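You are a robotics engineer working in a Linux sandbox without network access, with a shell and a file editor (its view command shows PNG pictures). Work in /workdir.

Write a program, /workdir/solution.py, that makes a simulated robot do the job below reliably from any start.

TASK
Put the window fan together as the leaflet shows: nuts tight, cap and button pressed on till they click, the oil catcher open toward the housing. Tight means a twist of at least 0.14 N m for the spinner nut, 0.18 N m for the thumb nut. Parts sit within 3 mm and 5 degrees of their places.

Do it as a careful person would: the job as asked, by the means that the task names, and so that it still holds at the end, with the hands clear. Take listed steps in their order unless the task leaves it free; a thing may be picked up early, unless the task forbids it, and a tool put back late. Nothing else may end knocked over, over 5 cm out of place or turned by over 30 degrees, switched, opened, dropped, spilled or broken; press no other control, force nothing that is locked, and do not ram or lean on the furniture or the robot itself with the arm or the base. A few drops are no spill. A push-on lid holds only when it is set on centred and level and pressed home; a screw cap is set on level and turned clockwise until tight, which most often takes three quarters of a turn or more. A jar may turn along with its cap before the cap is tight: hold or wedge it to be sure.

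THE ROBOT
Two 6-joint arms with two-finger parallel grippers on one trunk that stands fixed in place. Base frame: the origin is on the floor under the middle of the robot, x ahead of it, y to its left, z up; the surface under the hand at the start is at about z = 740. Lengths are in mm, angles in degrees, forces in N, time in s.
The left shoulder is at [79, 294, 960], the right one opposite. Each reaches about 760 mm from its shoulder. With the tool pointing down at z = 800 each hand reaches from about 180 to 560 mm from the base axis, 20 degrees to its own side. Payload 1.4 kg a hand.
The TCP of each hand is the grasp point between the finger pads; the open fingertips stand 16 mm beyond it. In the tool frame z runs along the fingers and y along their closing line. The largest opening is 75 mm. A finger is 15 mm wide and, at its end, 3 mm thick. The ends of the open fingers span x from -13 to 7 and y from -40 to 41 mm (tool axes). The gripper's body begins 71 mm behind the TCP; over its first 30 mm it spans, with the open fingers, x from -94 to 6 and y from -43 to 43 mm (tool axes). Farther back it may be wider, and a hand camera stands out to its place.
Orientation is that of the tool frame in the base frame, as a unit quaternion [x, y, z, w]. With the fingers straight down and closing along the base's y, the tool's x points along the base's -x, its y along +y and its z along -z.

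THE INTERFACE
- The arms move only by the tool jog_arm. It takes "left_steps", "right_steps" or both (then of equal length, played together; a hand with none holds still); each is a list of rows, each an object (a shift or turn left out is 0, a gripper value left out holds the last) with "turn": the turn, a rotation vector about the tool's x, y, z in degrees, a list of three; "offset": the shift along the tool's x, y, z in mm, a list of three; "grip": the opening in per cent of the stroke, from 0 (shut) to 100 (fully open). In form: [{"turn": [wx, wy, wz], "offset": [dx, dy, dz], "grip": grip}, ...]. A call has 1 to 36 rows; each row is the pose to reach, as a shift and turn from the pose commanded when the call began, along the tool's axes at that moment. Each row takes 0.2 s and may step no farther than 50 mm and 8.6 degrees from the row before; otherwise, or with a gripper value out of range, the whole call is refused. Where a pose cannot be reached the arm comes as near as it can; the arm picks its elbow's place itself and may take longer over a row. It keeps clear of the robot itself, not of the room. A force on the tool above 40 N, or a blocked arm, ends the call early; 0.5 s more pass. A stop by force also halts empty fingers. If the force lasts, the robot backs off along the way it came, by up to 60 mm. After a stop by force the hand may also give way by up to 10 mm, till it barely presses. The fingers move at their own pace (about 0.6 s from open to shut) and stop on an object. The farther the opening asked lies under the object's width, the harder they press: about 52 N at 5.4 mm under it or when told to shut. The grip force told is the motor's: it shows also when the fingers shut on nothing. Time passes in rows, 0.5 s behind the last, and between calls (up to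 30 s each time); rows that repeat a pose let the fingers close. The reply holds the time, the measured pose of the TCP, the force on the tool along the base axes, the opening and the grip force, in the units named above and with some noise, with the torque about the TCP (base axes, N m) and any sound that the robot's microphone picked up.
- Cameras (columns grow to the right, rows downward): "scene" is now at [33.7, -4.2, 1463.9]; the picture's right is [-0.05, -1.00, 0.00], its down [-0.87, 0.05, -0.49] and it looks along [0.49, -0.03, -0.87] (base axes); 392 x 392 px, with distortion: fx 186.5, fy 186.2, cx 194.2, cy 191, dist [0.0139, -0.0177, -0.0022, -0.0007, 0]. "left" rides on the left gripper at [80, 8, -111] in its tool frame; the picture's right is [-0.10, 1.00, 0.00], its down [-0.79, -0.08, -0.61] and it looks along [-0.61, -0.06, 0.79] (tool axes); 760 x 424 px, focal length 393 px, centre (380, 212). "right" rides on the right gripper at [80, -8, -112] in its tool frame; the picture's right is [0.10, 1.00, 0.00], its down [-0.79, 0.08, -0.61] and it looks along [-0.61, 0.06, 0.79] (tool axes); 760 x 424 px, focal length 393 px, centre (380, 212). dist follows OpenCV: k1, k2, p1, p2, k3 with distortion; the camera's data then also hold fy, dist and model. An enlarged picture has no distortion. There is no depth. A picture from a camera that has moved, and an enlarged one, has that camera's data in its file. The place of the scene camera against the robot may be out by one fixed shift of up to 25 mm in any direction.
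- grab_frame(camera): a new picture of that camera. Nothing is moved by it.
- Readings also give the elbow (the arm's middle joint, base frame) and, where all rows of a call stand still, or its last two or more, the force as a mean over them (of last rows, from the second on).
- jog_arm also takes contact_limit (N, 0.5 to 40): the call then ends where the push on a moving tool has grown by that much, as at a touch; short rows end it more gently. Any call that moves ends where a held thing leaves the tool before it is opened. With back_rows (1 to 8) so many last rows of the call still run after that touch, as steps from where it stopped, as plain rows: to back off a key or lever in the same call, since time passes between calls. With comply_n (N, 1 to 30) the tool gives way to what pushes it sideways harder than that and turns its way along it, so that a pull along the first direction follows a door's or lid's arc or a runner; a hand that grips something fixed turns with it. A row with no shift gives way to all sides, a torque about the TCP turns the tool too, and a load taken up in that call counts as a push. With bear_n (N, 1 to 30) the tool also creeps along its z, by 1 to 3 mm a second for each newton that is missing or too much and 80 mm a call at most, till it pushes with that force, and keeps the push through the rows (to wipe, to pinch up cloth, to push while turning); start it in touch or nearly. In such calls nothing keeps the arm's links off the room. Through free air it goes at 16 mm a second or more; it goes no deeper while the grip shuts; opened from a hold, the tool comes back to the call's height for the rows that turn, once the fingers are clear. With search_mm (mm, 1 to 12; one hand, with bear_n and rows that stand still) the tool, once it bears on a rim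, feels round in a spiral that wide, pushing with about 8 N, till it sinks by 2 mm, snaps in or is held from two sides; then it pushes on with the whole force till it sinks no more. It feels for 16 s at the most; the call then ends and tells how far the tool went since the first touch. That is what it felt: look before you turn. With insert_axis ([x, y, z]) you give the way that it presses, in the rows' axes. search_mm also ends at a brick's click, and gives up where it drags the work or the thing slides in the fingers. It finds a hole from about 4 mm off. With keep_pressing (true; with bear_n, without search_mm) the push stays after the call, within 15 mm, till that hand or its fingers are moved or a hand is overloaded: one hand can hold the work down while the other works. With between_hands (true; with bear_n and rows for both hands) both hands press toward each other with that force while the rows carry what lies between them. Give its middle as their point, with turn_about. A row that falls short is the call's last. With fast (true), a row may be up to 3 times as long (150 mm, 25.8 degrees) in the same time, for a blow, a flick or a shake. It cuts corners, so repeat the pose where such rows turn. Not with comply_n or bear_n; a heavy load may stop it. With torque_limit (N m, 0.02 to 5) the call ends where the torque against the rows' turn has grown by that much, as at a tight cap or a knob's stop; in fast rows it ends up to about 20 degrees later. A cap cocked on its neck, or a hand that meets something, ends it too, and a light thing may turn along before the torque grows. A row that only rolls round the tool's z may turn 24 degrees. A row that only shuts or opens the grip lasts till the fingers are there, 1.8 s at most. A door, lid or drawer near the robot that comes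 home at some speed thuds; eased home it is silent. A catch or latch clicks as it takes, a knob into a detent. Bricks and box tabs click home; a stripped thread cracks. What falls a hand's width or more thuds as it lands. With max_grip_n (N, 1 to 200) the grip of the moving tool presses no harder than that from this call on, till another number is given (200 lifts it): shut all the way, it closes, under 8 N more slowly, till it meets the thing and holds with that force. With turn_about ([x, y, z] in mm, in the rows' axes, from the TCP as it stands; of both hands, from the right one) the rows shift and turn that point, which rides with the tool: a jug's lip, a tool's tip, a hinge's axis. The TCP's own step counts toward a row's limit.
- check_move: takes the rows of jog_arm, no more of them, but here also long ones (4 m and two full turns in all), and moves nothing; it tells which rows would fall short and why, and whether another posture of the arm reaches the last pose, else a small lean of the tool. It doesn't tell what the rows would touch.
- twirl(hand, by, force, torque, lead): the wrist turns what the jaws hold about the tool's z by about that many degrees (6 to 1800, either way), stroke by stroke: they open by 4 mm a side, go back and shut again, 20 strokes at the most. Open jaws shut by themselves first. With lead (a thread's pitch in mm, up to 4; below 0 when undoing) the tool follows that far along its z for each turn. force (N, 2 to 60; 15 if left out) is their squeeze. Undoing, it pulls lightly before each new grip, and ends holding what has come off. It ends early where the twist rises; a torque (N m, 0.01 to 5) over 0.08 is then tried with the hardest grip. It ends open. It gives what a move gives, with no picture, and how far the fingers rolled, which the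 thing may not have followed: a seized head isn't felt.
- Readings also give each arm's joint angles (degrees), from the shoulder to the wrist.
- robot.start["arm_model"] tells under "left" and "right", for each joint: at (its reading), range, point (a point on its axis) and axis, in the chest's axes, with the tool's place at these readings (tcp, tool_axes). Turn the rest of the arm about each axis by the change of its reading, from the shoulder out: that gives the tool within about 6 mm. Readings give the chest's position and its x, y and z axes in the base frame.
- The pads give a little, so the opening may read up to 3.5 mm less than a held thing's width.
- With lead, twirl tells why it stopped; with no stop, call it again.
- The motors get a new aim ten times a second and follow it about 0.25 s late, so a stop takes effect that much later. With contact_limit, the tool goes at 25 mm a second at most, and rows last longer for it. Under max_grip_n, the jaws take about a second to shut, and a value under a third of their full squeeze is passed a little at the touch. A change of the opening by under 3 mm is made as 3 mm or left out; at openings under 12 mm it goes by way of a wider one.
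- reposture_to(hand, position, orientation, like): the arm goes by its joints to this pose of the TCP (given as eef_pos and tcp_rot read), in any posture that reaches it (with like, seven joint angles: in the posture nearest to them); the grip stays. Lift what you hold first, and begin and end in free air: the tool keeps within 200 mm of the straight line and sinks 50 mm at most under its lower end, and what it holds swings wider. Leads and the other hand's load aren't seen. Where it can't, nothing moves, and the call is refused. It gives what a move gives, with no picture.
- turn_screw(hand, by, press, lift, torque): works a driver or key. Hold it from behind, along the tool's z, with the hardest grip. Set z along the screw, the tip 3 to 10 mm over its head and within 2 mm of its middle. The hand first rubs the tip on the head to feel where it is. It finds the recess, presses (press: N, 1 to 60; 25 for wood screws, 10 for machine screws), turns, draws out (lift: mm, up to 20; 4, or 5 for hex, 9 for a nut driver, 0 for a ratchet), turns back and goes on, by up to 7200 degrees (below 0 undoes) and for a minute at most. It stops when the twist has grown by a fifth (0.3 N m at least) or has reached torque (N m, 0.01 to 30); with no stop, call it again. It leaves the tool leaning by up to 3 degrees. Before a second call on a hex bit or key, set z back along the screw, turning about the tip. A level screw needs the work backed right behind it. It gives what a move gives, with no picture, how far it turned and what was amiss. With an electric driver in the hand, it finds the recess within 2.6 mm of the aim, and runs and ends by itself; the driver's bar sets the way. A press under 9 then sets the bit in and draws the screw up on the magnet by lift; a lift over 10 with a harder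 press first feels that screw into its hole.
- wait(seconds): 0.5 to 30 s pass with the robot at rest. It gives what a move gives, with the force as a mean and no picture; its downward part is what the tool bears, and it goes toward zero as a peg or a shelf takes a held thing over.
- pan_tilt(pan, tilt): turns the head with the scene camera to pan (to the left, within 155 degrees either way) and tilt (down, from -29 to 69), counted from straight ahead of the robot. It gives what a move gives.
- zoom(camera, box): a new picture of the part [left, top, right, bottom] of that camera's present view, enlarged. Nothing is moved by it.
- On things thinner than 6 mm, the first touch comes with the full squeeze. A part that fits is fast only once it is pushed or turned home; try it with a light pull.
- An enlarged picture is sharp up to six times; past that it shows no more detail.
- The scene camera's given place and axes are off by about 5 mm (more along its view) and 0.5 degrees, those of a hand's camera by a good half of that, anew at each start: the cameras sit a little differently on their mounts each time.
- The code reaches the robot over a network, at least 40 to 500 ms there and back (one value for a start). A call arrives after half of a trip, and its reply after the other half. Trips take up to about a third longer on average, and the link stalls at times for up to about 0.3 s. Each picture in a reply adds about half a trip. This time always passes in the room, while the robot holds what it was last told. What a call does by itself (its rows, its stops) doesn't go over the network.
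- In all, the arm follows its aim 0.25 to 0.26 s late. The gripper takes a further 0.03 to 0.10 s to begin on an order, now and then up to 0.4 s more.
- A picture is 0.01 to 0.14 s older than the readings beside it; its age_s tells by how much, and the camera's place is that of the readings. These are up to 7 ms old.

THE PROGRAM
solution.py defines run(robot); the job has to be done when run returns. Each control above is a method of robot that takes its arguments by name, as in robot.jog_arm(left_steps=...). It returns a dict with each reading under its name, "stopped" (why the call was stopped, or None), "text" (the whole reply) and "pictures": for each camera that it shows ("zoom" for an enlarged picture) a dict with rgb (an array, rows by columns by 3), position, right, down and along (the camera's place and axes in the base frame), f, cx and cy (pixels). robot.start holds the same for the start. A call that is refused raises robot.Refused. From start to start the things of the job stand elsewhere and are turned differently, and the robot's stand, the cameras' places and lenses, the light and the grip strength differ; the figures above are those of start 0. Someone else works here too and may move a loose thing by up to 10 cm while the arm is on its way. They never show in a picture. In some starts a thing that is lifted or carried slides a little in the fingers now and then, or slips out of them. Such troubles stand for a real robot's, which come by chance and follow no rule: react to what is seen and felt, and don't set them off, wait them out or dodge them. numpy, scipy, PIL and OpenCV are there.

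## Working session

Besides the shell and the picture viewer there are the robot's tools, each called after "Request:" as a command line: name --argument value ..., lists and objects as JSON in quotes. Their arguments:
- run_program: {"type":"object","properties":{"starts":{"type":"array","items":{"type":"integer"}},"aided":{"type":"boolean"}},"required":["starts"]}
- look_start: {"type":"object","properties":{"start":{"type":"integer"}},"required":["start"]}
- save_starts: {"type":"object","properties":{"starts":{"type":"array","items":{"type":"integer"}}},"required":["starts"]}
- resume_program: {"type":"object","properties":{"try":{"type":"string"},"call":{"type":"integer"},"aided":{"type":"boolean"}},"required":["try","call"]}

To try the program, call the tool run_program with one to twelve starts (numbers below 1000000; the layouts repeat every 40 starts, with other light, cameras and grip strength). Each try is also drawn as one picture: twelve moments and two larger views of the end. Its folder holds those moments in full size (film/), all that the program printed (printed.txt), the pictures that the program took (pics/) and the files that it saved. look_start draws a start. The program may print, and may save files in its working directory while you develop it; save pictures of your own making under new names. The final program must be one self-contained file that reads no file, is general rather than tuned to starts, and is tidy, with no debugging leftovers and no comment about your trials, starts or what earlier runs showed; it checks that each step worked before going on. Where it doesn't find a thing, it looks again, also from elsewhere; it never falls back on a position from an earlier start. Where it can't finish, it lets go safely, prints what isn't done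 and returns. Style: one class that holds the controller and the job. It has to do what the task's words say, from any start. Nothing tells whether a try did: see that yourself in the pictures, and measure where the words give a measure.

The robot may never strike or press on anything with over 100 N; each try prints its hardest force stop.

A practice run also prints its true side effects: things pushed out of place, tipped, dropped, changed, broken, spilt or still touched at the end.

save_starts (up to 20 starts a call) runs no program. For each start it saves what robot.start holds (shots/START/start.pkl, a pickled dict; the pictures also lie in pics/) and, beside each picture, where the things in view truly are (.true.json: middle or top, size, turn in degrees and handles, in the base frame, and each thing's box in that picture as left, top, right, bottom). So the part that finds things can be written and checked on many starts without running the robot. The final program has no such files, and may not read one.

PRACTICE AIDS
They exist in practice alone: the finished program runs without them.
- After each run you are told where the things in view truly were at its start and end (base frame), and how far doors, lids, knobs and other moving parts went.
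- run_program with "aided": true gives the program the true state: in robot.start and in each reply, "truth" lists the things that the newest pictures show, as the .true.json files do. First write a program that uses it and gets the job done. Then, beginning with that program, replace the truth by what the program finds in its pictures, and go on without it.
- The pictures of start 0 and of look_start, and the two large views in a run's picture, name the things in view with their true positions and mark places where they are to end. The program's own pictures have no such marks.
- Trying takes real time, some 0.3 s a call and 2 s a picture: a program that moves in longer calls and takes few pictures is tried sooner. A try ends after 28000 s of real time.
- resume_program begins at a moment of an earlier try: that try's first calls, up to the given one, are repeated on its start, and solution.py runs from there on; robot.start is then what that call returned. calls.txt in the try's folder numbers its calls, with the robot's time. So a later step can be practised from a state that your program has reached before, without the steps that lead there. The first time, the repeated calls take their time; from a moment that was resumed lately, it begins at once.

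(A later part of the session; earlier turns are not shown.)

```bash
cd /workdir && cat src/d_vision.py src/e_arm.py
```

```text
# ---------------------------------------------------------------- pictures

OPPONENT = np.array([[0.33, 0.34, 0.33], [0.6, -0.6, 0], [0.3, 0.3, -0.6]], np.float32)


def given_pose(picture):
    u, _, v = np.linalg.svd(np.array([picture["right"], picture["down"], picture["along"]]).T)
    return pose(picture["position"], u @ v)


def new_view(picture, camera):
    """A picture, and the record that holds its camera's true pose."""
    rgb = np.asarray(picture["rgb"], np.float32)
    return Record(rgb=rgb, image=cv2.GaussianBlur(rgb, (0, 0), 0.9) @ OPPONENT.T, camera=camera, f=picture["f"],
                  centre=np.array([picture["cx"], picture["cy"]]) - 0.5, size=np.array(rgb.shape[1::-1]), fields={})


def project(view, points):
    local = carry(inverse(view.camera.pose), points)
    return local[..., :2] / np.maximum(local[..., 2:], 1) * view.f + view.centre


def margin(view, pixels):
    return np.minimum(pixels, view.size - 1 - pixels).min(-1)


def pixels_per_mm(view, point):
    return view.f / max(carry(inverse(view.camera.pose), point)[2], 50)


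def sample(image, pixels):
    return cv2.remap(image, pixels.astype(np.float32), None, cv2.INTER_LINEAR, borderMode=cv2.BORDER_REPLICATE)


def guess(shape, T, spread, frame=None):
    """A pose to be fitted: it may shift and turn by about `spread` along and about the axes of `frame`."""
    return Record(shape=shape, pose=T, spread=np.array(spread, float), frame=pose(T[:3, 3]) if frame is None else frame,
                  first=T, step=np.zeros(6), match=0.0, support=0.0, seen=0.0)


def traced(view, thing, screens=()):
    """The outline of a thing in a view, as far as the screens leave it free: points, pixels, directions, weights."""
    eye = view.camera.pose[:3, 3]
    points, tangent, weight = outline(thing.shape, carry(inverse(thing.pose), eye))
    points, tangent = carry(thing.pose, points), tangent @ thing.pose[:3, :3].T
    pixels = project(view, points)
    keep = margin(view, pixels) > 3
    for screen in screens:
        local = inverse(screen.pose)
        keep[keep] = ~hidden(screen.shape, carry(local, eye), carry(local, points[keep]))
    return points[keep], pixels[keep], unit(project(view, points + 0.1 * tangent) - pixels)[keep], weight[keep]


def edge_field(image, blur):
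    """The strength and doubled direction of the edges at each pixel, spread by `blur`."""
    gx, gy = (cv2.Sobel(image, cv2.CV_32F, *order, scale=1 / 8) for order in ((1, 0), (0, 1)))
    xx, yy, xy = (gx * gx).sum(2), (gy * gy).sum(2), (gx * gy).sum(2)
    strength = np.sqrt(xx + yy) + 1e-6
    return cv2.GaussianBlur(np.dstack([xx - yy, 2 * xy]) / (strength * (strength + 5))[..., None], (0, 0), blur)


def best_move(view, thing, moves, slack, screens=()):
    """Which of some small moves lays a thing's outline best on the edges, give or take `slack` mm; and how well."""
    points, _, along, weight = (column[::1 + len(column) // 250] for column in traced(view, thing, screens))
    if len(points) < 10:
        return np.eye(4), 0.0
    blur = max(1, round(slack * pixels_per_mm(view, points.mean(0))))
    if blur not in view.fields:
        view.fields[blur] = edge_field(view.image, blur)
    pixels = project(view, points @ moves[:, :3, :3].transpose(0, 2, 1) + moves[:, None, :3, 3])
    wanted = np.c_[along[:, 1] ** 2 - along[:, 0] ** 2, -2 * along[:, 0] * along[:, 1]] * weight[:, None]
    score = ((sample(view.fields[blur], pixels) * wanted).sum(2) * (margin(view, pixels) > 0)).sum(1) / weight.sum()
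    return moves[score.argmax()], score.max()


def flat_moves(reach, step):
    steps = np.arange(-reach, reach + 1e-6, step)
    return shifts(grid(steps, steps, (0,)))


def edges_near(view, thing, screens, reach):
    """Across each sample of a thing's outline, the strongest edges within `reach` mm."""
    points, pixels, along, weight = traced(view, thing, screens)
    if len(points) < 8:
        return None
    scale = pixels_per_mm(view, points.mean(0))
    across = np.c_[-along[:, 1], along[:, 0]]
    local = carry(inverse(view.camera.pose), points)
    slope = np.c_[across, -(across * local[:, :2]).sum(1) / local[:, 2]] * (view.f / local[:, 2:]) @ view.camera.pose[:3, :3].T
    reach = int(np.clip(reach * scale, 3, 60))
    steps = np.arange(-reach - 2, reach + 3)
    line = pixels[:, None] + steps[:, None] * across[:, None]
    profile = sum(sample(view.image, line + side * along[:, None]) for side in (-1.5, 0, 1.5)) / 3
    change = np.linalg.norm(profile[:, 2:] - profile[:, :-2], axis=2) / 2
    a, b, c = change[:, :-2], change[:, 1:-1], change[:, 2:]
    peaks = np.where((b >= a) & (b > c) & (b > 1.0), b, 0)
    offsets = steps[2:-2] + 0.5 * (a - c) / np.minimum(a - 2 * b + c, -1e-6)
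    best = np.argsort(-peaks, 1)[:, :4]
    peaks = np.take_along_axis(peaks, best, 1)
    return Record(view=view, thing=thing, points=points, slope=slope, weight=weight, reach=reach, scale=scale,
                  offsets=np.where(peaks > 0, np.take_along_axis(offsets, best, 1), 0), strengths=peaks / (peaks + 4))


def fit(views, things, reaches, screens=(), cameras=()):
    """Moves the guesses of things and cameras till the outlines lie on the edges, seeking them ever nearer.

    Each thing is left with `match` (the share of its outline on an edge), `support` (a score to compare guesses by)
    and `seen` (how much of it shows); each guess with `information`, the inverse of its covariance.
    """
    unknowns = [*things, *cameras]
    columns = {id(u): slice(6 * k, 6 * k + 6) for k, u in enumerate(unknowns)}
    prior = np.diag(np.concatenate([u.spread for u in unknowns]) ** -2)
    x = np.concatenate([u.step for u in unknowns])
    for reach in reaches:
        terms = [edges_near(view, thing, [*screens, *(t for t in things if t is not thing)], reach)
                 for view in views for thing in things]
        terms, start = [term for term in terms if term], x
        for term in terms:
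            term.J = np.zeros((len(term.points), len(x)))
            for u, sign in ((term.thing, 1), (term.view.camera, -1)):
                if id(u) in columns:
                    lever = np.radians(np.cross(term.points - carry(u.frame, u.step[:3]), term.slope))
                    term.J[:, columns[id(u)]] = sign * np.c_[term.slope @ u.frame[:3, :3], lever @ u.frame[:3, :3]]
        for narrowing in (2.0, 2.6, 3.3, 4.0):
            H, pull = prior.copy(), -prior @ start
            for term in terms:
                sigma = max(term.reach / narrowing, 0.9)
                misses = term.offsets - (term.J @ (x - start))[:, None]
                scores = term.strengths * np.exp(-0.5 * (misses / sigma) ** 2)
                term.scores = scores.max(1)
                weight = term.scores * term.weight * min(1.0, 80 / term.weight.sum()) / sigma ** 2
                H += term.J.T * weight @ term.J
                pull += term.J.T @ (weight * term.offsets[np.arange(len(weight)), scores.argmax(1)])
            x = start + np.linalg.solve(H, pull)
        for u in unknowns:
            u.step, u.information = x[columns[id(u)]], H[columns[id(u)], columns[id(u)]]
            u.pose = u.frame @ from_six(u.step) @ inverse(u.frame) @ u.first
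    for thing in things:
        own = [term for term in terms if term.thing is thing]
        thing.seen = sum(term.weight.sum() for term in own)
        thing.match = sum(term.weight @ (term.scores > 0.2) for term in own) / max(thing.seen, 10)
        thing.support = sum(term.weight @ (term.scores - 0.2) for term in own)


def likeliest(view, options, reaches, screens):
    """Fits some guesses of a thing one by one; gives the first, unless another is clearly better."""
    for option in options:
        fit([view], [option], reaches, screens)
    return max(options, key=lambda option: option.support * (1.1 if option is options[0] else 1.0))


def hues(view, pixels):
    """Brightness, redness and yellowness at some pixels, against those of the table."""
    rgb = sample(view.rgb, pixels) + 4
    r, g, b = np.moveaxis(np.log(rgb / (view.table + 4)), -1, 0)
    return np.stack([np.log(rgb.mean(-1) / (view.table.mean() + 4)), r - g, (r + g) / 2 - b], -1)


def likeness(seen, colour):
    return np.exp(-0.5 * (((seen - colour[0]) / colour[1]) ** 2).sum(-1)).astype(np.float32)


def at_height(eye, points, z):
    return eye + (points - eye) * (z - eye[2]) / (points[..., 2:] - eye[2])


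# ---------------------------------------------------------------- the table seen from above

CHART_STEP, CHART_CORNER, CHART_SIZE = 1.5, np.array([155.0, -740.0, 755.0]), (520, 960)
TILES = ((330, -440), (330, -150), (330, 150), (330, 440), (660, -420), (660, 0), (660, 420))
TABLE_COLOUR = np.array([(0, 0, 0), (0.2, 0.05, 0.05)])
BOARD_COLOUR = np.array([(-0.05, 0.2, 0.45), (0.25, 0.08, 0.15)])


def table_chart(tiles):
    """Joins views of the scene camera to a map of hues and edges."""
    points = CHART_CORNER + CHART_STEP * np.dstack([*np.indices(CHART_SIZE), np.zeros(CHART_SIZE)])
    chart = Record(points=points, hues=np.full(points.shape, 9.0), edges=np.zeros(CHART_SIZE + (2,), np.float32),
                   eye=tiles[0].camera.pose[:3, 3])
    best = np.full(CHART_SIZE, 2.0)
    for tile in tiles:
        pixels = project(tile, points)
        own = margin(tile, pixels) > best
        best[own] = margin(tile, pixels[own])
        chart.hues[own] = hues(tile, pixels)[own]
        chart.edges[own] = edge_field(sample(tile.image, pixels), 0.5)[own]
    return chart


def chart_cells(chart, points):
    return np.rint((at_height(chart.eye, points, CHART_CORNER[2]) - CHART_CORNER)[..., :2] / CHART_STEP).astype(np.int32)


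def covered(chart, things):
    mask = np.zeros(CHART_SIZE, np.uint8)
    for thing in things:
        for solid in thing.shape.solids:
            cv2.fillConvexPoly(mask, cv2.convexHull(chart_cells(chart, carry(thing.pose, solid.points))[:, ::-1].copy()), 1)
    return cv2.dilate(mask, np.ones((3, 3))) > 0


def likely_spots(chart, part, taken, count):
    """Where the chart shows something round of a part's colour and size, the likeliest first."""
    size = int(1.5 * part.radius / CHART_STEP)
    rows, columns = np.mgrid[-size:size + 1, -size:size + 1] * CHART_STEP
    radius, bearing = np.hypot(rows, columns), 2 * np.arctan2(rows, columns)
    face, rim = (np.float32((radius >= low) & (radius <= high)) for low, high in (
        part.band or (0, part.radius), part.band or (0.7 * part.radius, 1.4 * part.radius)))
    colour = cv2.filter2D(likeness(chart.hues, part.colour) * np.float32(1 - 0.8 * taken), -1, face / face.sum())
    roundness = sum(cv2.filter2D(chart.edges[..., k], -1, rim * wave(bearing) / rim.sum()) for k, wave in enumerate((np.cos, np.sin)))
    score = colour * (1.0 if part.name == "fan wheel" else roundness.clip(0))
    top = score.max()
    for _ in range(count):
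        spot = chart.points[np.unravel_index(score.argmax(), CHART_SIZE)]
        if score.max() > 0.15 * top:
            yield spot
        score[np.linalg.norm(chart.points - spot, axis=2) < 1.6 * part.radius] = 0


def rest_turns(part):
    """The ways in which a part may lie, each with the degrees by which it may lean off that."""
    about_axis = {1: range(0, 360, 6), 2: range(0, 180, 4), 4: range(0, 90, 15)}.get(part.turns, (0,))
    ways = [(turn(z=a), 0.01 if part.turns == 1 else 4.0 if part.band else 0.7) for a in about_axis]
    if part.band:
        return ways + [(turn(*tilt), 3.0) for tilt in circle(7, 0, 6) if part.turns > 4]
    ways += [(turn(z=a) @ turn(y=180), 0.7) for a in about_axis if not part.reversible]
    if part.turns == 4:
        return ways + [(turn(z=a) @ turn(y=90), 5.0) for a in range(0, 360, 15)]
    leans = (25, 45, 90) if part.middle[2] > part.radius / 4 else (25, 45)
    return ways + [(turn(z=a) @ turn(y=lean), 10.0) for a in range(0, 360, 30) for lean in leans]


# ---------------------------------------------------------------- the controller and the job

PARKED = np.array([60.0, -12.0, 92.0, 82.0, 0.0, 0.0])
ON_TABLE = (30, 30, 0.01, 0.01, 0.01, 5)
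NO_LOAD, BEARING = np.zeros(6), np.array([0, 0, -1.5, 0, 0, 0])
FULL_LEAD = FRICTION_LAG + BACKLASH
HOVER = 35
SEATED = 3.5
ATTEMPTS = 6
TIGHTER = 0.25
SIGHTING_NOISE = np.array([0.6, 0.6, 0.5, 0.1, 0.1, 0.12])


def require(condition, trouble):
    if not condition:
        raise RuntimeError(trouble)


def push(force, twist=0.0):
    """A load: a force (N) and a torque about the upright (N m)."""
    return np.r_[force, twist * UP]


class FanAssembly:
    """Finds the parts, calibrates the arms on the housing and puts the fan together."""

    def __init__(self, robot):
        self.robot = robot
        self.arms = [Record(hand=hand, errors=USUAL_ERRORS.copy(), sightings=[], links=np.zeros(6), lead=np.zeros(6),
                            bias=np.zeros(6), strain=np.zeros(6), aim_known=True, held=None, grasp=None) for hand in SIDE]
        self.clicks, self.fan_lost = 0, False
        self.read(robot.start)
        for arm in self.arms:
            arm.aim, arm.planned, arm.first = arm.reading, arm.links, arm.links
        self.housing, self.parts, self.boards = fan_housing(), fan_parts(), []
        trunk = add_solid(new_shape(), np.concatenate([corners((-200, -430, 700), (x, 430, z)) for x, z in ((180, 870), (168, 888))]))
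        self.fixtures = [Record(pose=np.eye(4), shape=add_solid(trunk, corners((-200, -60, 875), (60, 60, 1500))))]
        self.scene = self.overview = self.chart = None

    # ------------------------------------------------------------ talking to the robot

    def call(self, control, **arguments):
        reply = getattr(self.robot, control)(**arguments)
        self.read(reply)
        return reply

    def read(self, reply):
        self.clicks += bool(re.search(r"heard:.*(snap|click)", reply["text"]))
        for arm in self.arms:
            if arm.hand + "_eef_pos" in reply:
                arm.reading = pose(reply[arm.hand + "_eef_pos"], Rotation.from_quat(reply[arm.hand + "_tcp_rot"]).as_matrix())
                arm.joints = arm_joints(arm.hand, arm.reading)[0]
                arm.links = np.clip(arm.links, arm.joints - BACKLASH, arm.joints + BACKLASH)
                arm.opening, arm.posture = reply[arm.hand + "_grip_width"], list(reply[arm.hand + "_joint angles"])
                arm.tool, arm.twist = self.tool_at(arm, arm.links), reply[arm.hand + "_wrist_torque"][2]
                if arm.held:
                    arm.held.pose = arm.tool @ arm.grasp

    # ------------------------------------------------------------ moving

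    @staticmethod
    def tool_at(arm, links):
        return true_tool(arm.hand, links + sag(arm.hand, links), arm.errors)

    @staticmethod
    def reach(arm, tools):
        """The joint angles for true tool poses, sag aside, and how many degrees they keep from their limits."""
        joints, spare = arm_joints(arm.hand, inverse(base_error(arm.hand, arm.errors)) @ tools)
        joints = joints - arm.errors[:6]
        return joints, np.minimum(spare + 3, np.minimum(joints - JOINT_LOW, JOINT_HIGH - joints).min(-1))

    def links_for(self, arm, tool, elbow=38):
        """The links' angles for a tool pose. A stretched arm sways, so the elbow stays bent and the tool leans out a little more."""
        joints = self.reach(arm, tool)[0]
        links = joints - sag(arm.hand, joints)
        if links[2] < elbow:
            links += (elbow - links[2]) * np.array([0, -0.5, 1, -0.5, 0, 0])
            miss = carry(tool, PAD_POINT) - carry(self.tool_at(arm, links), PAD_POINT)
            rates = np.radians(1000 * self.levers(arm, links)[[0, 1, 3], :3])
            links[[0, 1, 3]] += np.linalg.lstsq(rates.T, miss * 20 / max(20, np.linalg.norm(miss)), rcond=0.05)[0]
        return np.clip(links, JOINT_LOW + 1 - arm.errors[:6].clip(max=0), JOINT_HIGH - 1 - arm.errors[:6].clip(0))

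    def rest(self, arm):
        """Has the arm aim at where it stands: after a stop, the pose that it was last told isn't known."""
        arm.aim, arm.planned = arm.reading, arm.links
        arm.lead, arm.bias, arm.strain = np.zeros((3, 6))
        try:
            self.call("reposture_to", hand=arm.hand, position=arm.aim[:3, 3].tolist(), like=arm.posture,
                      orientation=Rotation.from_matrix(arm.aim[:3, :3]).as_quat().tolist())
            arm.aim_known = True
        except self.robot.Refused:
            arm.aim_known = False

    def drive(self, arm, commands, opening=None, **options):
        """Commands one set of joint angles after another; tells whether they were played without a stop by twist."""
        poses, stride = [arm.aim], 2 if "fast" in options else 1
        for joints in commands:
            last, T = poses[-1], arm_frames(arm.hand, np.clip(joints, JOINT_LOW + (0, 0, 11, 0, 0, 0), JOINT_HIGH))[-1]
            step = to_six(inverse(last) @ T)
            count = 1 + int(max(np.linalg.norm(step[:3]) / 45, np.linalg.norm(step[3:]) / 6.5) / stride)
            poses += [between(last, T, (k + 1) / count) for k in range(count)]
        for batch in np.array_split(poses[1:], 1 + (len(poses) - 2) * stride // 24):
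            steps = [to_six(inverse(arm.aim) @ T) for T in batch]
            rows = [{"offset": step[:3].tolist(), "turn": step[3:].tolist()} for step in steps]
            if opening is not None:
                rows[0]["grip"] = float(np.clip(100 * opening / STROKE, 0, 100))
            reply = self.call("jog_arm", **{arm.hand + "_steps": rows}, **options)
            arm.aim = arm.aim @ from_six(steps[-1])
            if "robot's body" in reply["text"]:
                self.fixtures[0].pose = shift(6, 0, 4) @ self.fixtures[0].pose
            if reply["stopped"] or "out of reach" in reply["text"]:
                for each in self.arms:
                    self.rest(each)
                require("torque_limit" in options and reply["stopped"], "the arm was stopped on its way")
                return False
        if not arm.aim_known:
            self.rest(arm)
        return True

    @staticmethod
    def levers(arm, links):
        frames = arm_frames(arm.hand, links + arm.errors[:6])
        return jacobian(frames, carry(frames[-1], PAD_POINT))

    def strains(self, arm, links):
        """Turns a load that the fingertips put on something into how far the joints' aims must run ahead."""
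        return SERVO_GIVE[:, None] * self.levers(arm, links)

    def follow(self, arm, path, load=NO_LOAD, opening=None, **options):
        """Leads the links along a path, ahead of their friction, and ends up putting a load on what the tool touches."""
        strain, commands = self.strains(arm, path[-1]) @ (load + push(UP * (arm.held.weight if arm.held else 0))), []
        for links, part in zip(path, np.linspace(0, 1, len(path) + 1)[1:]):
            arm.lead = np.clip(arm.lead + 5 * (links - arm.planned), -FULL_LEAD, FULL_LEAD)
            arm.planned = links
            commands.append(links + arm.lead + arm.bias + arm.strain + part * (strain - arm.strain))
        moved = np.ptp([arm.links, *path], axis=0) > 0.8
        arm.links, arm.strain = np.where(moved, path[-1] - 30 * arm.lead, arm.links), strain
        return self.drive(arm, commands + commands[-1:], opening, **options)

    def move(self, arm, goal, load=NO_LOAD, pace=8.0, opening=None):
        """Takes the tool along a straight line, by `pace` mm a row."""
        start = self.tool_at(arm, arm.planned)
        step = to_six(inverse(start) @ goal)
        count = 2 + int(max(np.linalg.norm(step[:3]) / pace, np.linalg.norm(step[3:]) / 5.5))
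        self.follow(arm, [self.links_for(arm, between(start, goal, (k + 1) / count)) for k in range(count)], load, opening)

    def trim(self, arm):
        """Shifts the aims of the joints against what they fell short by, for the tool's further way down."""
        miss = arm.planned - arm.links
        idle = np.abs(self.links_for(arm, shift(z=-4) @ arm.tool) - arm.links) < np.abs(miss)
        turn_back = idle & (miss * arm.lead < 0) & (np.abs(miss) > 0.12)
        arm.lead = np.where(turn_back, np.sign(miss) * FULL_LEAD, arm.lead)
        arm.bias = (arm.bias + 0.6 * miss * ~turn_back).clip(-3, 3)

    def settle(self, arm, goal, across, upright, points=PAD_POINT):
        """Takes the tool to a pose in free air, till some points that ride on it are no farther off than so many mm."""
        for _ in range(5):
            miss = carry(arm.tool, points) - carry(goal, points)
            if np.linalg.norm(miss / (across, across, upright), axis=-1).max() < 1:
                return
            self.move(arm, goal, pace=5)
            self.trim(arm)
            D("  settle", (carry(arm.tool, PAD_POINT) - carry(goal, PAD_POINT)).round(1), arm.planned - arm.links, level=2)  #D
        require(np.linalg.norm(carry(arm.tool, PAD_POINT) - carry(goal, PAD_POINT)) < upright + 6, "the hand doesn't get to its place")

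    def grip(self, arm, opening, squeeze=200):
        self.drive(arm, [arm.planned + arm.lead + arm.bias + arm.strain] * 3, opening, max_grip_n=squeeze)

    def obstacles(self, *without):
        things = [self.housing, *self.boards, *self.parts, *self.fixtures]
        return [thing for thing in things if thing.pose is not None and not any(thing is other for other in without)]

    @staticmethod
    def balls(arm):
        if not arm.held:
            return gripper_balls(arm.opening)
        points = carry(arm.grasp, arm.held.body[::1 + len(arm.held.body) // 160 | 1])
        return np.r_[gripper_balls(arm.opening), np.c_[points, np.ones(len(points))]]

    def ways_up(self, arm, tool):
        """Ever higher ways off a tool pose, each as the links' angles at its corners; far out, they also draw the arm in."""
        inward = (arm_base(arm.hand) - tool[:3, 3]) * (1, 1, 0)
        pull = unit(inward) * np.clip(np.linalg.norm(inward) - 400, 0, 130)
        for offsets in ([], [30 * UP], [70 * UP], [40 * UP, 80 * UP + pull], [120 * UP], [70 * UP, 120 * UP + pull], [90 * UP, 180 * UP + pull]):
            yield [self.links_for(arm, pose(offset) @ tool, 38 if offset[2] < 75 else 45) for offset in offsets]

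    def route(self, arm, goal):
        """A path to a far pose that rises at either end as much as the things on the way ask for."""
        start, things, balls = self.tool_at(arm, arm.planned), self.obstacles(arm.held), self.balls(arm)
        gaps = clearance(np.array([start, goal]), balls, things, 30) - 3
        ups, downs, best = list(self.ways_up(arm, start)), list(self.ways_up(arm, goal)), (-np.inf, None)
        for up, down in sorted(itertools.product(range(len(ups)), repeat=2), key=sum):
            stops = [arm.planned, *ups[up], *downs[down][::-1], self.links_for(arm, goal)]
            path = np.concatenate([np.linspace(p, q, 2 + int(np.abs((q - p) / (2.5, 2.5, 3, 4, 4, 5)).max()))[1:]
                                   for p, q in zip(stops, stops[1:])])
            bend = sag(arm.hand, path.mean(0))
            tools = np.array([true_tool(arm.hand, links + bend, arm.errors) for links in path])
            apart = np.linalg.norm(tools[:, None, :2, 3] - (start[:2, 3], goal[:2, 3]), axis=2)
            spare = (clearance(tools, balls, things, 26) - (gaps + 0.3 * apart).min(1).clip(max=25)).min()
            if spare > best[0] + 1:
                best = spare, path
            if spare > -1:
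                break
        if best[0] < -2: D("TIGHT travel", best[0], gaps)  #D
        return best[1]

    def travel(self, arm, goal, opening=None):
        """Takes the tool to a far pose; the fingers move halfway, where they are clear of all things."""
        arm.bias, path = np.zeros(6), self.route(arm, goal)
        if opening is not None and abs(opening - arm.opening) > 3 and len(path) > 1:
            self.follow(arm, path[:len(path) // 2])
            path = path[len(path) // 2:]
        self.follow(arm, path, opening=opening)
        if path[-5:, 2].min() < 43:
            self.call("wait", seconds=1.5)

    def park(self, *arms):
        for arm in arms or self.arms:
            parked = PARKED * (SIDE[arm.hand], 1, 1, 1, 1, 1)
            if np.abs(arm.planned - parked).max() > 3:
                self.travel(arm, self.tool_at(arm, parked))

    def make_way(self, arm):
        self.park(*(other for other in self.arms if other is not arm))
```

```bash
cd /workdir && cat src/f_look.py
```

```text
    # ------------------------------------------------------------ looking

    def zoom(self, name, whole, point, radius):
        """An enlarged picture of what lies within `radius` of a point; `whole` tells how that camera sees."""
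        half = whole.size / whole.size[1] * np.clip(radius * pixels_per_mm(whole, point), whole.size[1] / 12, whole.size[1] / 2)
        if half[1] > 0.45 * whole.size[1]:
            return self.call("grab_frame", camera=name)["pictures"][name]
        middle = np.clip(project(whole, point), half, whole.size - half)
        return self.call("zoom", camera=name, box=np.r_[middle - half, middle + half].tolist())["pictures"]["zoom"]

    def scene_view(self, point, radius):
        view, whole = new_view(self.zoom("scene", self.overview, point, radius), self.scene), self.overview
        pixels = grid(*(range(5, size - 5, 6) for size in view.size))[None]
        gain = (sample(cv2.blur(view.rgb, (5, 5)), pixels) + 1) / (sample(whole.rgb, (pixels - view.centre) * whole.f / view.f + whole.centre) + 1)
        view.table = whole.table * np.median(gain[0], 0)
        return view

    def hand_view(self, arm, point=UP, radius=1e4):
        camera = Record(pose=arm.tool @ true_mount(arm.hand, arm.errors))
        return new_view(self.zoom(arm.hand, new_view(self.robot.start["pictures"][arm.hand], camera), point, radius), camera)

    def screens(self, *without):
        """All that may hide an edge."""
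        grippers = [Record(shape=gripper_shape(round(arm.held.width if arm.held else arm.opening)), pose=arm.tool) for arm in self.arms]
        return grippers + self.obstacles(*without, *self.fixtures, *self.boards)

    def levels(self, part, point, radius):
        """The heights of the surfaces all round a point."""
        heights = np.arange(TABLE + 130, TABLE - 1, -1.0)
        probes = circle(radius, 0, 12) + point * (1, 1, 0)
        under = [*self.boards, self.housing, *(other for other in self.parts if other.placed)]
        gaps = clearance(shifts((probes[:, None] + heights[:, None] * UP).reshape(-1, 3)), np.zeros((1, 4)),
                         [thing for thing in under if thing is not part and thing.pose is not None])
        return heights[(gaps.reshape(len(probes), -1) < 0.5).argmax(1)]

    def rests(self, part, point, eye):
        """The poses in which a part may lie where a point is seen from the eye, each with how far it may lean."""
        flat = {level for level in {*self.levels(part, point, part.radius + 30), *self.levels(part, point, 3)}
                if level in self.levels(part, at_height(eye, point, level + part.middle[2]), 5)} or {TABLE}
        for boss in (carry(board.pose, WASHER_REST) for board in self.boards if part.name == "red washer"):
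            flat = {boss[2]} if np.linalg.norm(at_height(eye, point, boss[2]) - boss) < 15 else flat
        ground = self.levels(part, point, part.radius + 6)
        downhill = -unit((ground == BOARD_TOP) @ circle(1, 0, 12))
        for lying, lean in rest_turns(part):
            leaning = 0.01 < abs(lying[2, 2]) < 0.999
            if leaning and (TABLE not in ground or unit(lying[:2, 2]) @ downhill[:2] < 0.6):
                continue
            for level in {TABLE} if leaning else flat:
                middle = at_height(eye, point, level - carry(lying, part.body - part.middle)[:, 2].min())
                yield pose(middle) @ lying @ pose(-part.middle), lean

    def locate(self, view, part, rests, reach, tries):
        """Tries some poses of a part, shifted by up to `reach`, on a view; gives the best guess."""
        screens, moves, guesses = self.screens(part), flat_moves(reach, reach / 6), []
        for T, lean in rests:
            move, score = best_move(view, Record(shape=part.shape, pose=T), moves, reach / 8, screens)
            spread = (reach, reach, 0.01 if part is self.housing else 1.5, lean, lean, 10)
            guesses.append((score, guess(part.shape, move @ T, spread, pose(carry(move @ T, part.middle)))))
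        ranked = [option for _, option in sorted(guesses, key=lambda g: -g[0])]
        leans = [round(option.pose[2, 2], 3) for option in ranked]
        guesses = [option for k, option in enumerate(ranked) if k < tries or leans.index(leans[k]) == k]
        for option in guesses:
            fit([view], [option], np.array([5, 3, 2, 1.3, 1.1]) * (1.5 if part.band else 1), screens)
        guesses.sort(key=lambda g: -max(g.support, 1) * g.match * (1.0 if g.pose[2, 2] > 0.99 else 0.9))
        if view.size[0] > 400: D("  options", *[f"{angle(g.pose[:3, 2], UP):.0f}/{heading(g.pose[:3, 2]):.0f}:{g.support:.0f},{g.match:.2f}" for g in guesses[:3]], level=2)  #D
        return guesses[0]

    def survey(self):
        """Seeks the housing and the loose parts with the scene camera. What isn't found is left without a pose."""
        wanted = [part for part in self.parts if not part.placed]
        self.park()
        self.overview = new_view(self.call("grab_frame", camera="scene")["pictures"]["scene"], self.scene)
        bare = project(self.overview, grid(range(220, 330, 10), range(-450, 450, 10), (TABLE,)))
        self.overview.table = np.median(sample(self.overview.rgb, bare[None])[0], 0)
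        tiles = [self.scene_view(np.r_[xy, BOARD_TOP], 0.272 * carry(inverse(self.scene.pose), np.r_[xy, BOARD_TOP])[2]) for xy in TILES]
        self.chart = table_chart(tiles)
        for part in wanted:
            self.forget(part)
        if self.housing.pose is None or not self.watch_housing():
            self.find_housing(tiles)
        if not self.boards:
            self.calibrate_scene()
            self.chart = table_chart(tiles)
        for part in sorted(wanted, key=lambda p: -p.radius):
            self.find(part, tiles, self.chart)

    @staticmethod
    def forget(part, doubt=False):
        """Drops a part's pose; with `doubt`, what is seen there is less likely to be taken for the part again."""
        if part.pose is not None:
            part.last, part.pose, part.sure = part.pose @ pose(part.middle), None, False
            part.doubts += [part.last[:3, 3]] * doubt

    def odds(self, part, point):
        """How likely a part is to lie at a point, whatever shows there."""
        ahead, aside, _ = carry(inverse(self.fixtures[-1].pose), point) if self.boards else UP
        stayed = part.last is not None and np.linalg.norm(point - part.last[:3, 3]) < 15
        doubts = sum(np.linalg.norm(point - doubt) < 30 for doubt in part.doubts) + (ahead > 165 or abs(aside) > 480 or point[0] < 200)
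        return (1.5 if stayed else 1.0) * 0.3 ** doubts

    def right_way_round(self, part, T):
        """Which side of a square part is its top: the upper one or, if it has toppled off a board, the outer one."""
        if part.last is not None and np.linalg.norm(carry(T, part.middle) - part.last[:3, 3]) < 25:
            return like(part, T, part.last)
        places = [carry(inverse(board.home), T[:3, 3])[:2] for board in self.boards]
        outward = min((place - place.clip(-BOARD_HALF, BOARD_HALF) for place in places), key=np.linalg.norm)
        return max((T @ turn(z=a) for a in range(0, 360, 90)), key=lambda option: -option[:3, 1] @ np.r_[unit(outward), 3])

    def find(self, part, tiles, chart):
        """Seeks a part on some views and the chart made of them."""
        taken, best, T = covered(chart, self.obstacles(*self.boards, self.fixtures[0])), 0.0, None
        spots = list(likely_spots(chart, part, taken, 2 if part.band else 4))
        if part.last is not None:
            last = at_height(chart.eye, part.last[:3, 3], CHART_CORNER[2])
            spots = [last, *(spot for spot in spots if np.linalg.norm(spot - last) > 0.4 * min(part.radius, 30))]
        for spot in spots:
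            view = max(tiles, key=lambda tile: margin(tile, project(tile, spot)))
            found = self.locate(view, part, self.rests(part, spot, chart.eye), 15 if part.band else part.radius / 2, 3)
            face = carry(found.pose, part.middle + part.face)
            cells = chart_cells(chart, face).clip(0, np.subtract(CHART_SIZE, 1))
            colour = (likeness(hues(view, project(view, face)[None])[0], part.colour) * (1 - 0.7 * taken[tuple(cells.T)])).mean()
            score = colour * found.match ** 2
            D("  spot", part.name, spot[:2], "match", found.match, "colour", colour, level=2)  #D
            if score > 0.1 and score * self.odds(part, face.mean(0)) > max(best, 0.04):
                best, T = score * self.odds(part, face.mean(0)), found.pose
        part.pose = self.right_way_round(part, T) if best and part.turns == 4 else T
        D("found", part.name, best, WHERE(part), level=2 - (best < 0.2))  #D

    def find_housing(self, tiles):
        self.set_housing(None)
        self.find(self.housing, tiles, self.chart)
        require(self.housing.pose is not None, "the housing isn't to be seen")
        view, housing = self.seek_flat(self.housing, 160, 10)
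        if not self.boards:
            fit([view], [housing], (6, 4, 2), cameras=[self.scene])
        options = [guess(housing.shape, housing.pose @ turn(z=a), ON_TABLE) for a in range(0, 360, 90)]
        for option in options:
            fit([view], [option], (3, 2))
        self.set_housing(max(options, key=lambda g: g.support).pose)

    def views_of(self, arm, target, distances):
        """Tool poses in free air from which a hand's camera looks at a point, and the joint angles for them."""
        mount, bearing, tools = true_mount(arm.hand, arm.errors), heading(target - arm_base(arm.hand)), []
        for yaw, tilt, lean, distance in grid(range(-90, 91, 30), (-20, 0, 20, 35), (-20, 0, 20), distances):
            T = tool_down(bearing + yaw, tilt) @ turn(x=lean)
            tools.append(pose(target - carry(T @ mount, distance * unit((0, -0.2, 1)))) @ T)
        tools = np.array(tools)
        joints, spare = self.reach(arm, tools)
        free = (spare > 14) & (joints[:, 2] > 42) & (clearance(tools, gripper_balls(STROKE), self.obstacles(), 40) > 38)
        return tools[free], joints[free]

    def look_at(self, part, distances):
        """Takes a hand's camera to where it has a free, slanting view of a part's face; gives that arm."""
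        middle, options = carry(part.pose, part.middle), []
        for arm in self.arms:
            tools, joints = self.views_of(arm, middle, distances)
            sights = middle - (tools @ true_mount(arm.hand, arm.errors))[:, :3, 3]
            costs = (8 * self.hidden_share(arm, part, tools) + 6 * np.abs(np.abs(unit(sights) @ part.pose[:3, 2]) - 0.75)
                     + np.linalg.norm(sights, axis=1) / 100 + np.abs(joints[:, [0, 4, 5]]).sum(1) / 150)
            options += [(cost, arm, tool) for cost, tool in zip(costs, tools)]
        require(options, "no hand's camera gets a view of it")
        _, arm, tool = min(options, key=lambda option: option[0])
        D("look", arm.hand, _, self.reach(arm, tool)[0].round())  #D
        self.make_way(arm)
        self.travel(arm, tool, STROKE)
        return arm

    def search(self, part):
        """Seeks a part with the scene camera, then with the hands' cameras: where it last was and behind the housing."""
        self.survey()
        places = [self.housing.pose[:3, 3] + (150, aside, 0) for aside in (90, -90)]
        for place in places if part.last is None else [np.r_[part.last[:2, 3], BOARD_TOP], *places]:
            if part.pose is None:
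                part.pose = pose(place)
                try:
                    view = self.hand_view(self.look_at(part, (300, 380)))
                finally:
                    part.pose = None
                bare = project(view, self.chart.points[likeness(self.chart.hues, TABLE_COLOUR) > 0.5][::50])
                view.table = np.median(sample(view.rgb, np.r_[bare[margin(view, bare) > 0], [view.centre]][None])[0], 0)
                self.find(part, [view], table_chart([view]))
        if part.pose is None:
            part.doubts.clear()
            raise RuntimeError("it isn't to be seen")

    def inspect(self, arm, part):
        """Looks closely at a lying part with a hand's camera, and a little wider if it doesn't show."""
        middle = carry(part.pose, part.middle)
        sight = unit(middle - (arm.tool @ true_mount(arm.hand, arm.errors))[:3, 3])

        def telling(T):
            """The catcher's open side can't be told from its back at a glancing angle."""
            return part.turns != 4 or abs(T[:3, 2] @ sight) > 0.45

        for reach in (8, 24):
            view = self.hand_view(arm, middle, reach + (37 if part.name == "fan wheel" else 1.5 * part.radius + 6))
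            if part.band:
                found = self.locate(view, part, [(move @ part.pose, 3.0) for move in flat_moves(reach, reach)], reach / 2, 9)
            else:
                tipped = [(about(middle, turn(*tilt)) @ part.pose, 10.0) for tilt in circle(18, 0, 6)]
                rests = [rest for rest in (*tipped, *self.rests(part, middle, self.chart.eye)) if telling(rest[0])]
                found = self.locate(view, part, [(part.pose, 3.0 if telling(part.pose) else 0.2), *rests], reach, 6)
            free = guess(part.shape, found.pose, (5, 5, 5, 10, 10, 10), pose(carry(found.pose, part.middle)))
            fit([view], [free], (3, 2, 2, 1.3, 1.1 * (1.5 if part.band else 1)), self.screens(part))
            D("  free", found.support, free.support, free.step.round(1), level=2)  #D
            found = free if free.support > 1.08 * found.support and telling(free.pose) else found
            SHOW(view, [found], "inspect")  #D
            if found.match > 0.65:
                part.pose, part.sure = like(part, found.pose, part.pose), part.sure or telling(found.pose)
                D("inspect", part.name, found.match, WHERE(part))  #D
                return
            D("MISS", part.name, found.match)  #D
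        self.forget(part, doubt=True)
        raise RuntimeError("it isn't where it was")

    @staticmethod
    def held_guesses(arm, tilts=()):
        """The held part as it is thought to sit, and slid or tilted in the fingers. A small one keeps its distance from the camera."""
        part, frame = arm.held, arm.tool @ pose(PAD_POINT) @ turn(y=-33)
        moves = [*shifts(on_axis(0, -3, -6, -9, 3)), *(frame @ turn(y=tilt) @ inverse(frame) for tilt in tilts)]
        return [guess(part.shape, move @ part.pose, (4, 0.7, 4 if part.band else 0.1, 2, 10, 2), frame) for move in moves]

    def measure_grasp(self, arm):
        """Sees how a part sits in the fingers; tells whether it is still there."""
        part, options = arm.held, self.held_guesses(arm, (0, -12, 12, -26, 26))
        view, screens = self.hand_view(arm, carry(part.pose, part.middle), 1.3 * part.radius + 10), self.screens(part)
        slides = shifts(grid(range(-9, 10), (0,), range(-9, 10) if part.band else (0,)) @ options[0].frame[:3, :3].T)
        for option in options[-5:]:
            option.first = option.pose = best_move(view, option, slides, 0.7, screens)[0] @ option.pose
        found = likeliest(view, options, (4, 2.5, 1.5, 1, 0.7), screens)
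        found = guess(part.shape, found.pose, (1, 0.7, 1, 2, 2, 2), found.frame)
        fit([view], [found], (0.6, 0.6), screens)
        SHOW(view, [found], "held")  #D
        D("held", part.name, found.match, to_six(inverse(found.frame) @ found.pose @ inverse(part.pose) @ found.frame), arm.opening)  #D
        if found.match > 0.5:
            part.pose, arm.grasp = found.pose, inverse(arm.tool) @ found.pose
        return found.match > 0.5

    def sight_fan(self, arm, part, options):
        """Sees a part and the fan together. Gives the best of some guesses of the part, and its seat as this arm sees it or None."""
        middle, seat = carry(part.pose, part.middle), self.housing.pose @ part.seat
        mouth = carry(seat, part.middle * (part.turns == 4)) + UP * part.engage
        views = [self.hand_view(arm)] + [self.hand_view(arm, (mouth + middle) / 2, part.radius + 24) for _ in range(not part.band)]
        option = likeliest(views[-1], options, (4, 2.5, 1.5, 1), self.screens(part))
        things = [self.housing, *(other for other in self.parts if other.placed and other.turns == 2 and other is not part)]
        screens, fits = self.screens(part, *things), []
        for move in (np.eye(4), best_move(views[0], things[-1], flat_moves(12, 1.5), 1.5, [*screens, option])[0]):
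            guesses = [guess(thing.shape, move @ thing.pose, (3, 3, 1, 0.2, 0.2, 1), pose(mouth)) for thing in things]
            fits.append([*guesses, guess(option.shape, option.pose, option.spread, option.frame)])
            fit(views, guesses, (5, 3), [*screens, option])
            fit(views, fits[-1], (2, 1.3, 1), screens)
        *guesses, found = max(fits, key=lambda guesses: sum(g.support for g in guesses) + 15 * (guesses is fits[0]))
        base = guesses[-1 if part.name == "guard cap" else 0]
        for k, view in enumerate(views): SHOW(view, [found, *guesses], f"seat{k}")  #D
        D(" seat", *[x for g, t in zip(guesses, things) for x in (t.name[-5:], g.match, int(g.seen), to_six(pose(-mouth) @ g.pose @ inverse(t.pose) @ pose(mouth))[[0, 1, 2, 5]].round(1))], "part", found.match, to_six(inverse(found.frame) @ found.pose @ inverse(part.pose) @ found.frame).round(1))  #D
        base, thing = max(zip(guesses, things), key=lambda pair: pair[0].match + 0.25 * (pair[0] is base))
        if base.seen < 25:
            return found, seat
        return found, base.pose @ inverse(thing.pose) @ seat if base.match > 0.5 else None

    def seek_flat(self, thing, radius, reach):
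        """Finds something that lies flat on the table within `reach` of where it is thought to be; gives view and guess."""
        view, screens = self.scene_view(carry(thing.pose, thing.middle), radius + reach), self.screens(thing)
        options = [Record(shape=thing.shape, pose=thing.pose @ turn(z=a)) for a in np.arange(-reach, reach + 1, 5) * 0.3]
        (move, _), option = max(((best_move(view, o, flat_moves(reach, 3), 2.5, screens), o) for o in options), key=lambda m: m[0][1])
        found = guess(thing.shape, move @ option.pose, ON_TABLE)
        fit([view], [found], (7, 5, 3, 2), screens)
        SHOW(view, [found], "flat")  #D
        return view, found

    def board_spots(self):
        """About where the board on either side of the housing lies."""
        wood = likeness(self.chart.hues, BOARD_COLOUR)
        size = tuple(int(2 * half / CHART_STEP) for half in BOARD_HALF[::-1])
        score = 2 * cv2.blur(wood, size) - 1.2 * cv2.blur(wood, (size[0] + 20, size[1] + 20))
        for side in (1, -1):
            beside = np.abs(self.chart.points[..., 1] - self.housing.pose[1, 3] - 300 * side) < 130
            yield shift(*self.chart.points[beside][score[beside].argmax()][:2], TABLE)

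    # ------------------------------------------------------------ calibrating

    def calibrate_scene(self):
        """Corrects the scene camera's height and lean by the housing and the boards, which lie flat on the table."""
        view, housing = self.seek_flat(self.housing, 160, 10)
        shape = add_box(new_shape(6.0), (*-BOARD_HALF, 0), (*BOARD_HALF, BOARD_TOP - TABLE), 1.0)
        views, boards = zip(*(self.seek_flat(Record(shape=shape, pose=T, middle=UP), 175, 45) for T in self.board_spots()))
        fit([view, *views], [housing, *boards], (6, 4, 3, 2), cameras=[self.scene])
        self.housing.pose, self.boards = housing.pose, [Record(shape=shape, pose=board.pose, home=board.pose, middle=UP) for board in boards]
        leaflet = add_solid(new_shape(), corners((BOARD_HALF[0] + 10, -225, 0), (BOARD_HALF[0] + 150, 225, 330)))
        self.fixtures.append(Record(shape=leaflet, pose=between(boards[0].pose, boards[1].pose, 0.5)))
        D("scene", np.array([b.match for b in boards]), self.scene.step, housing.match, WHERE(self.housing, True))  #D

    def watch_housing(self, reach=10):
        """Finds the housing anew near where it was."""
        found = self.seek_flat(self.housing, 150, reach)[1]
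        if found.match > 0.6:
            self.set_housing(found.pose)
        D("watch", found.match, WHERE(self.housing))  #D
        return found.match > 0.6

    def sees_housing(self, arm):
        """Whether a hand's camera shows the housing about where it is thought to be."""
        view, screens = self.hand_view(arm), self.screens(self.housing)
        move = best_move(view, self.housing, flat_moves(12, 2), 2, screens)[0]
        housing = guess(self.housing.shape, move @ self.housing.pose, (5, 5, 5, 1, 1, 1))
        fit([view], [housing], (8, 5, 3, 2), screens)
        D("sees", housing.match, to_six(inverse(self.housing.pose) @ housing.pose).round(1))  #D
        return housing.match > 0.55

    def set_housing(self, T):
        self.housing.pose = T
        for part in self.parts:
            if part.placed:
                part.pose = None if T is None else T @ part.seat

    def calibrate_mount(self, arm):
        """Finds how the hand's camera sits by the outline of the open fingers."""
        view = self.hand_view(arm)
        view.camera = guess(None, view.camera.pose, ERROR_SPREAD[12:], view.camera.pose)
        fingers = guess(gripper_shape(STROKE, solid=False), arm.tool, [0.001] * 6)
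        fit([view], [fingers], (9, 6, 4, 2, 1, 1), cameras=[view.camera])
        if fingers.match > 0.6:
            arm.errors[12:] = view.camera.step
        arm.mount = arm.errors[12:].copy(), np.array([0.6, 0.6, 0.6, 0.25, 0.25, 0.25] if fingers.match > 0.6 else ERROR_SPREAD[12:])
        D("mount", arm.hand, view.camera.step, fingers.match)  #D

    def viewpoints(self, arm, count):
        """Tool poses from which the hand's camera sees the housing, in postures as unlike as may be."""
        tools, joints = self.views_of(arm, carry(self.housing.pose, UP * HOUSING_TOP), (240, 310))
        used = [sighting.bent for sighting in arm.sightings]
        for _ in range(min(count, len(tools))):
            apart = np.linalg.norm((joints[:, None] - (used or [joints.mean(0)])) / (1, 1, 1.5, 1, 0.7, 2), axis=2).min(1)
            choice = apart.argmax() if used else apart.argmin()
            used.append(joints[choice])
            yield tools[choice]

    def calibrate_arm(self, arm, count):
        """Looks at the housing from several postures and fits the arm's errors to where its camera truly was."""
        self.make_way(arm)
        before = self.housing.pose, list(arm.sightings), arm.errors
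        for tool in self.viewpoints(arm, count):
            self.travel(arm, tool, STROKE)
            view, screens = self.hand_view(arm), self.screens(self.housing)[:2]
            housing, eye = guess(self.housing.shape, self.housing.pose, [1] * 6), view.camera.pose
            span = np.linspace(-1, 1, 25) * (12 if len(arm.sightings) < 3 else 4)
            moves = np.array([eye @ turn(*angles) @ inverse(eye) for angles in grid(span, span, span[6:19:3])])
            housing = guess(housing.shape, best_move(view, housing, moves, span[-1] / 4, screens)[0] @ housing.pose, (15, 15, 15, 4, 4, 4))
            fit([view], [housing], (12, 9, 6, 4, 2, 1.5), screens)
            SHOW(view, [housing], "cal")  #D
            D("  sight", arm.hand, arm.links, "match", housing.match, housing.seen, to_six(inverse(self.housing.pose) @ housing.pose), level=2)  #D
            if housing.match > 0.65:
                frame = pose(housing.pose[:3, 3])
                arm.sightings.append(Record(bent=arm.links + sag(arm.hand, arm.links), seen=inverse(eye) @ frame,
                                            truly=self.housing.pose @ inverse(housing.pose) @ frame,
                                            weights=np.linalg.inv(np.linalg.cholesky(np.linalg.inv(housing.information) + np.diag(SIGHTING_NOISE ** 2)))))
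                self.fit_errors(arm)
        self.park()
        if not self.watch_housing() or np.linalg.norm((self.housing.pose - before[0])[:3, 3]) > 3:
            arm.sightings, arm.errors = before[1:]
            raise RuntimeError("the housing isn't where it was")

    def fit_errors(self, arm):
        def misses(errors):
            mount, (fitted, spread) = true_mount(arm.hand, errors), arm.mount
            at_start = true_tool(arm.hand, arm.first, errors)[:3, 3] - arm_frames(arm.hand, arm.first)[-1][:3, 3]
            pads = inverse(mount)[:3, 3] - inverse(true_mount(arm.hand, np.r_[errors[:12], fitted]))[:3, 3]
            rows = [s.weights @ to_six(inverse(s.truly) @ true_tool(arm.hand, s.bent, errors) @ mount @ s.seen) for s in arm.sightings]
            rows = [row / (1 + row @ row / 40) ** 0.25 for row in rows]
            return np.concatenate([(errors - USUAL_ERRORS) / ERROR_SPREAD, at_start / 10, 2 * pads / spread[:3],
                                   (errors[15:] - fitted[3:]) / spread[3:], *rows])

        result = least_squares(misses, arm.errors, x_scale=ERROR_SPREAD, method="lm", max_nfev=120)
        arm.errors = result.x
        arm.tool = self.tool_at(arm, arm.links)
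        D("  errors", arm.errors, "chi", np.sqrt((result.fun[27:] ** 2).mean()), level=2)  #D
```

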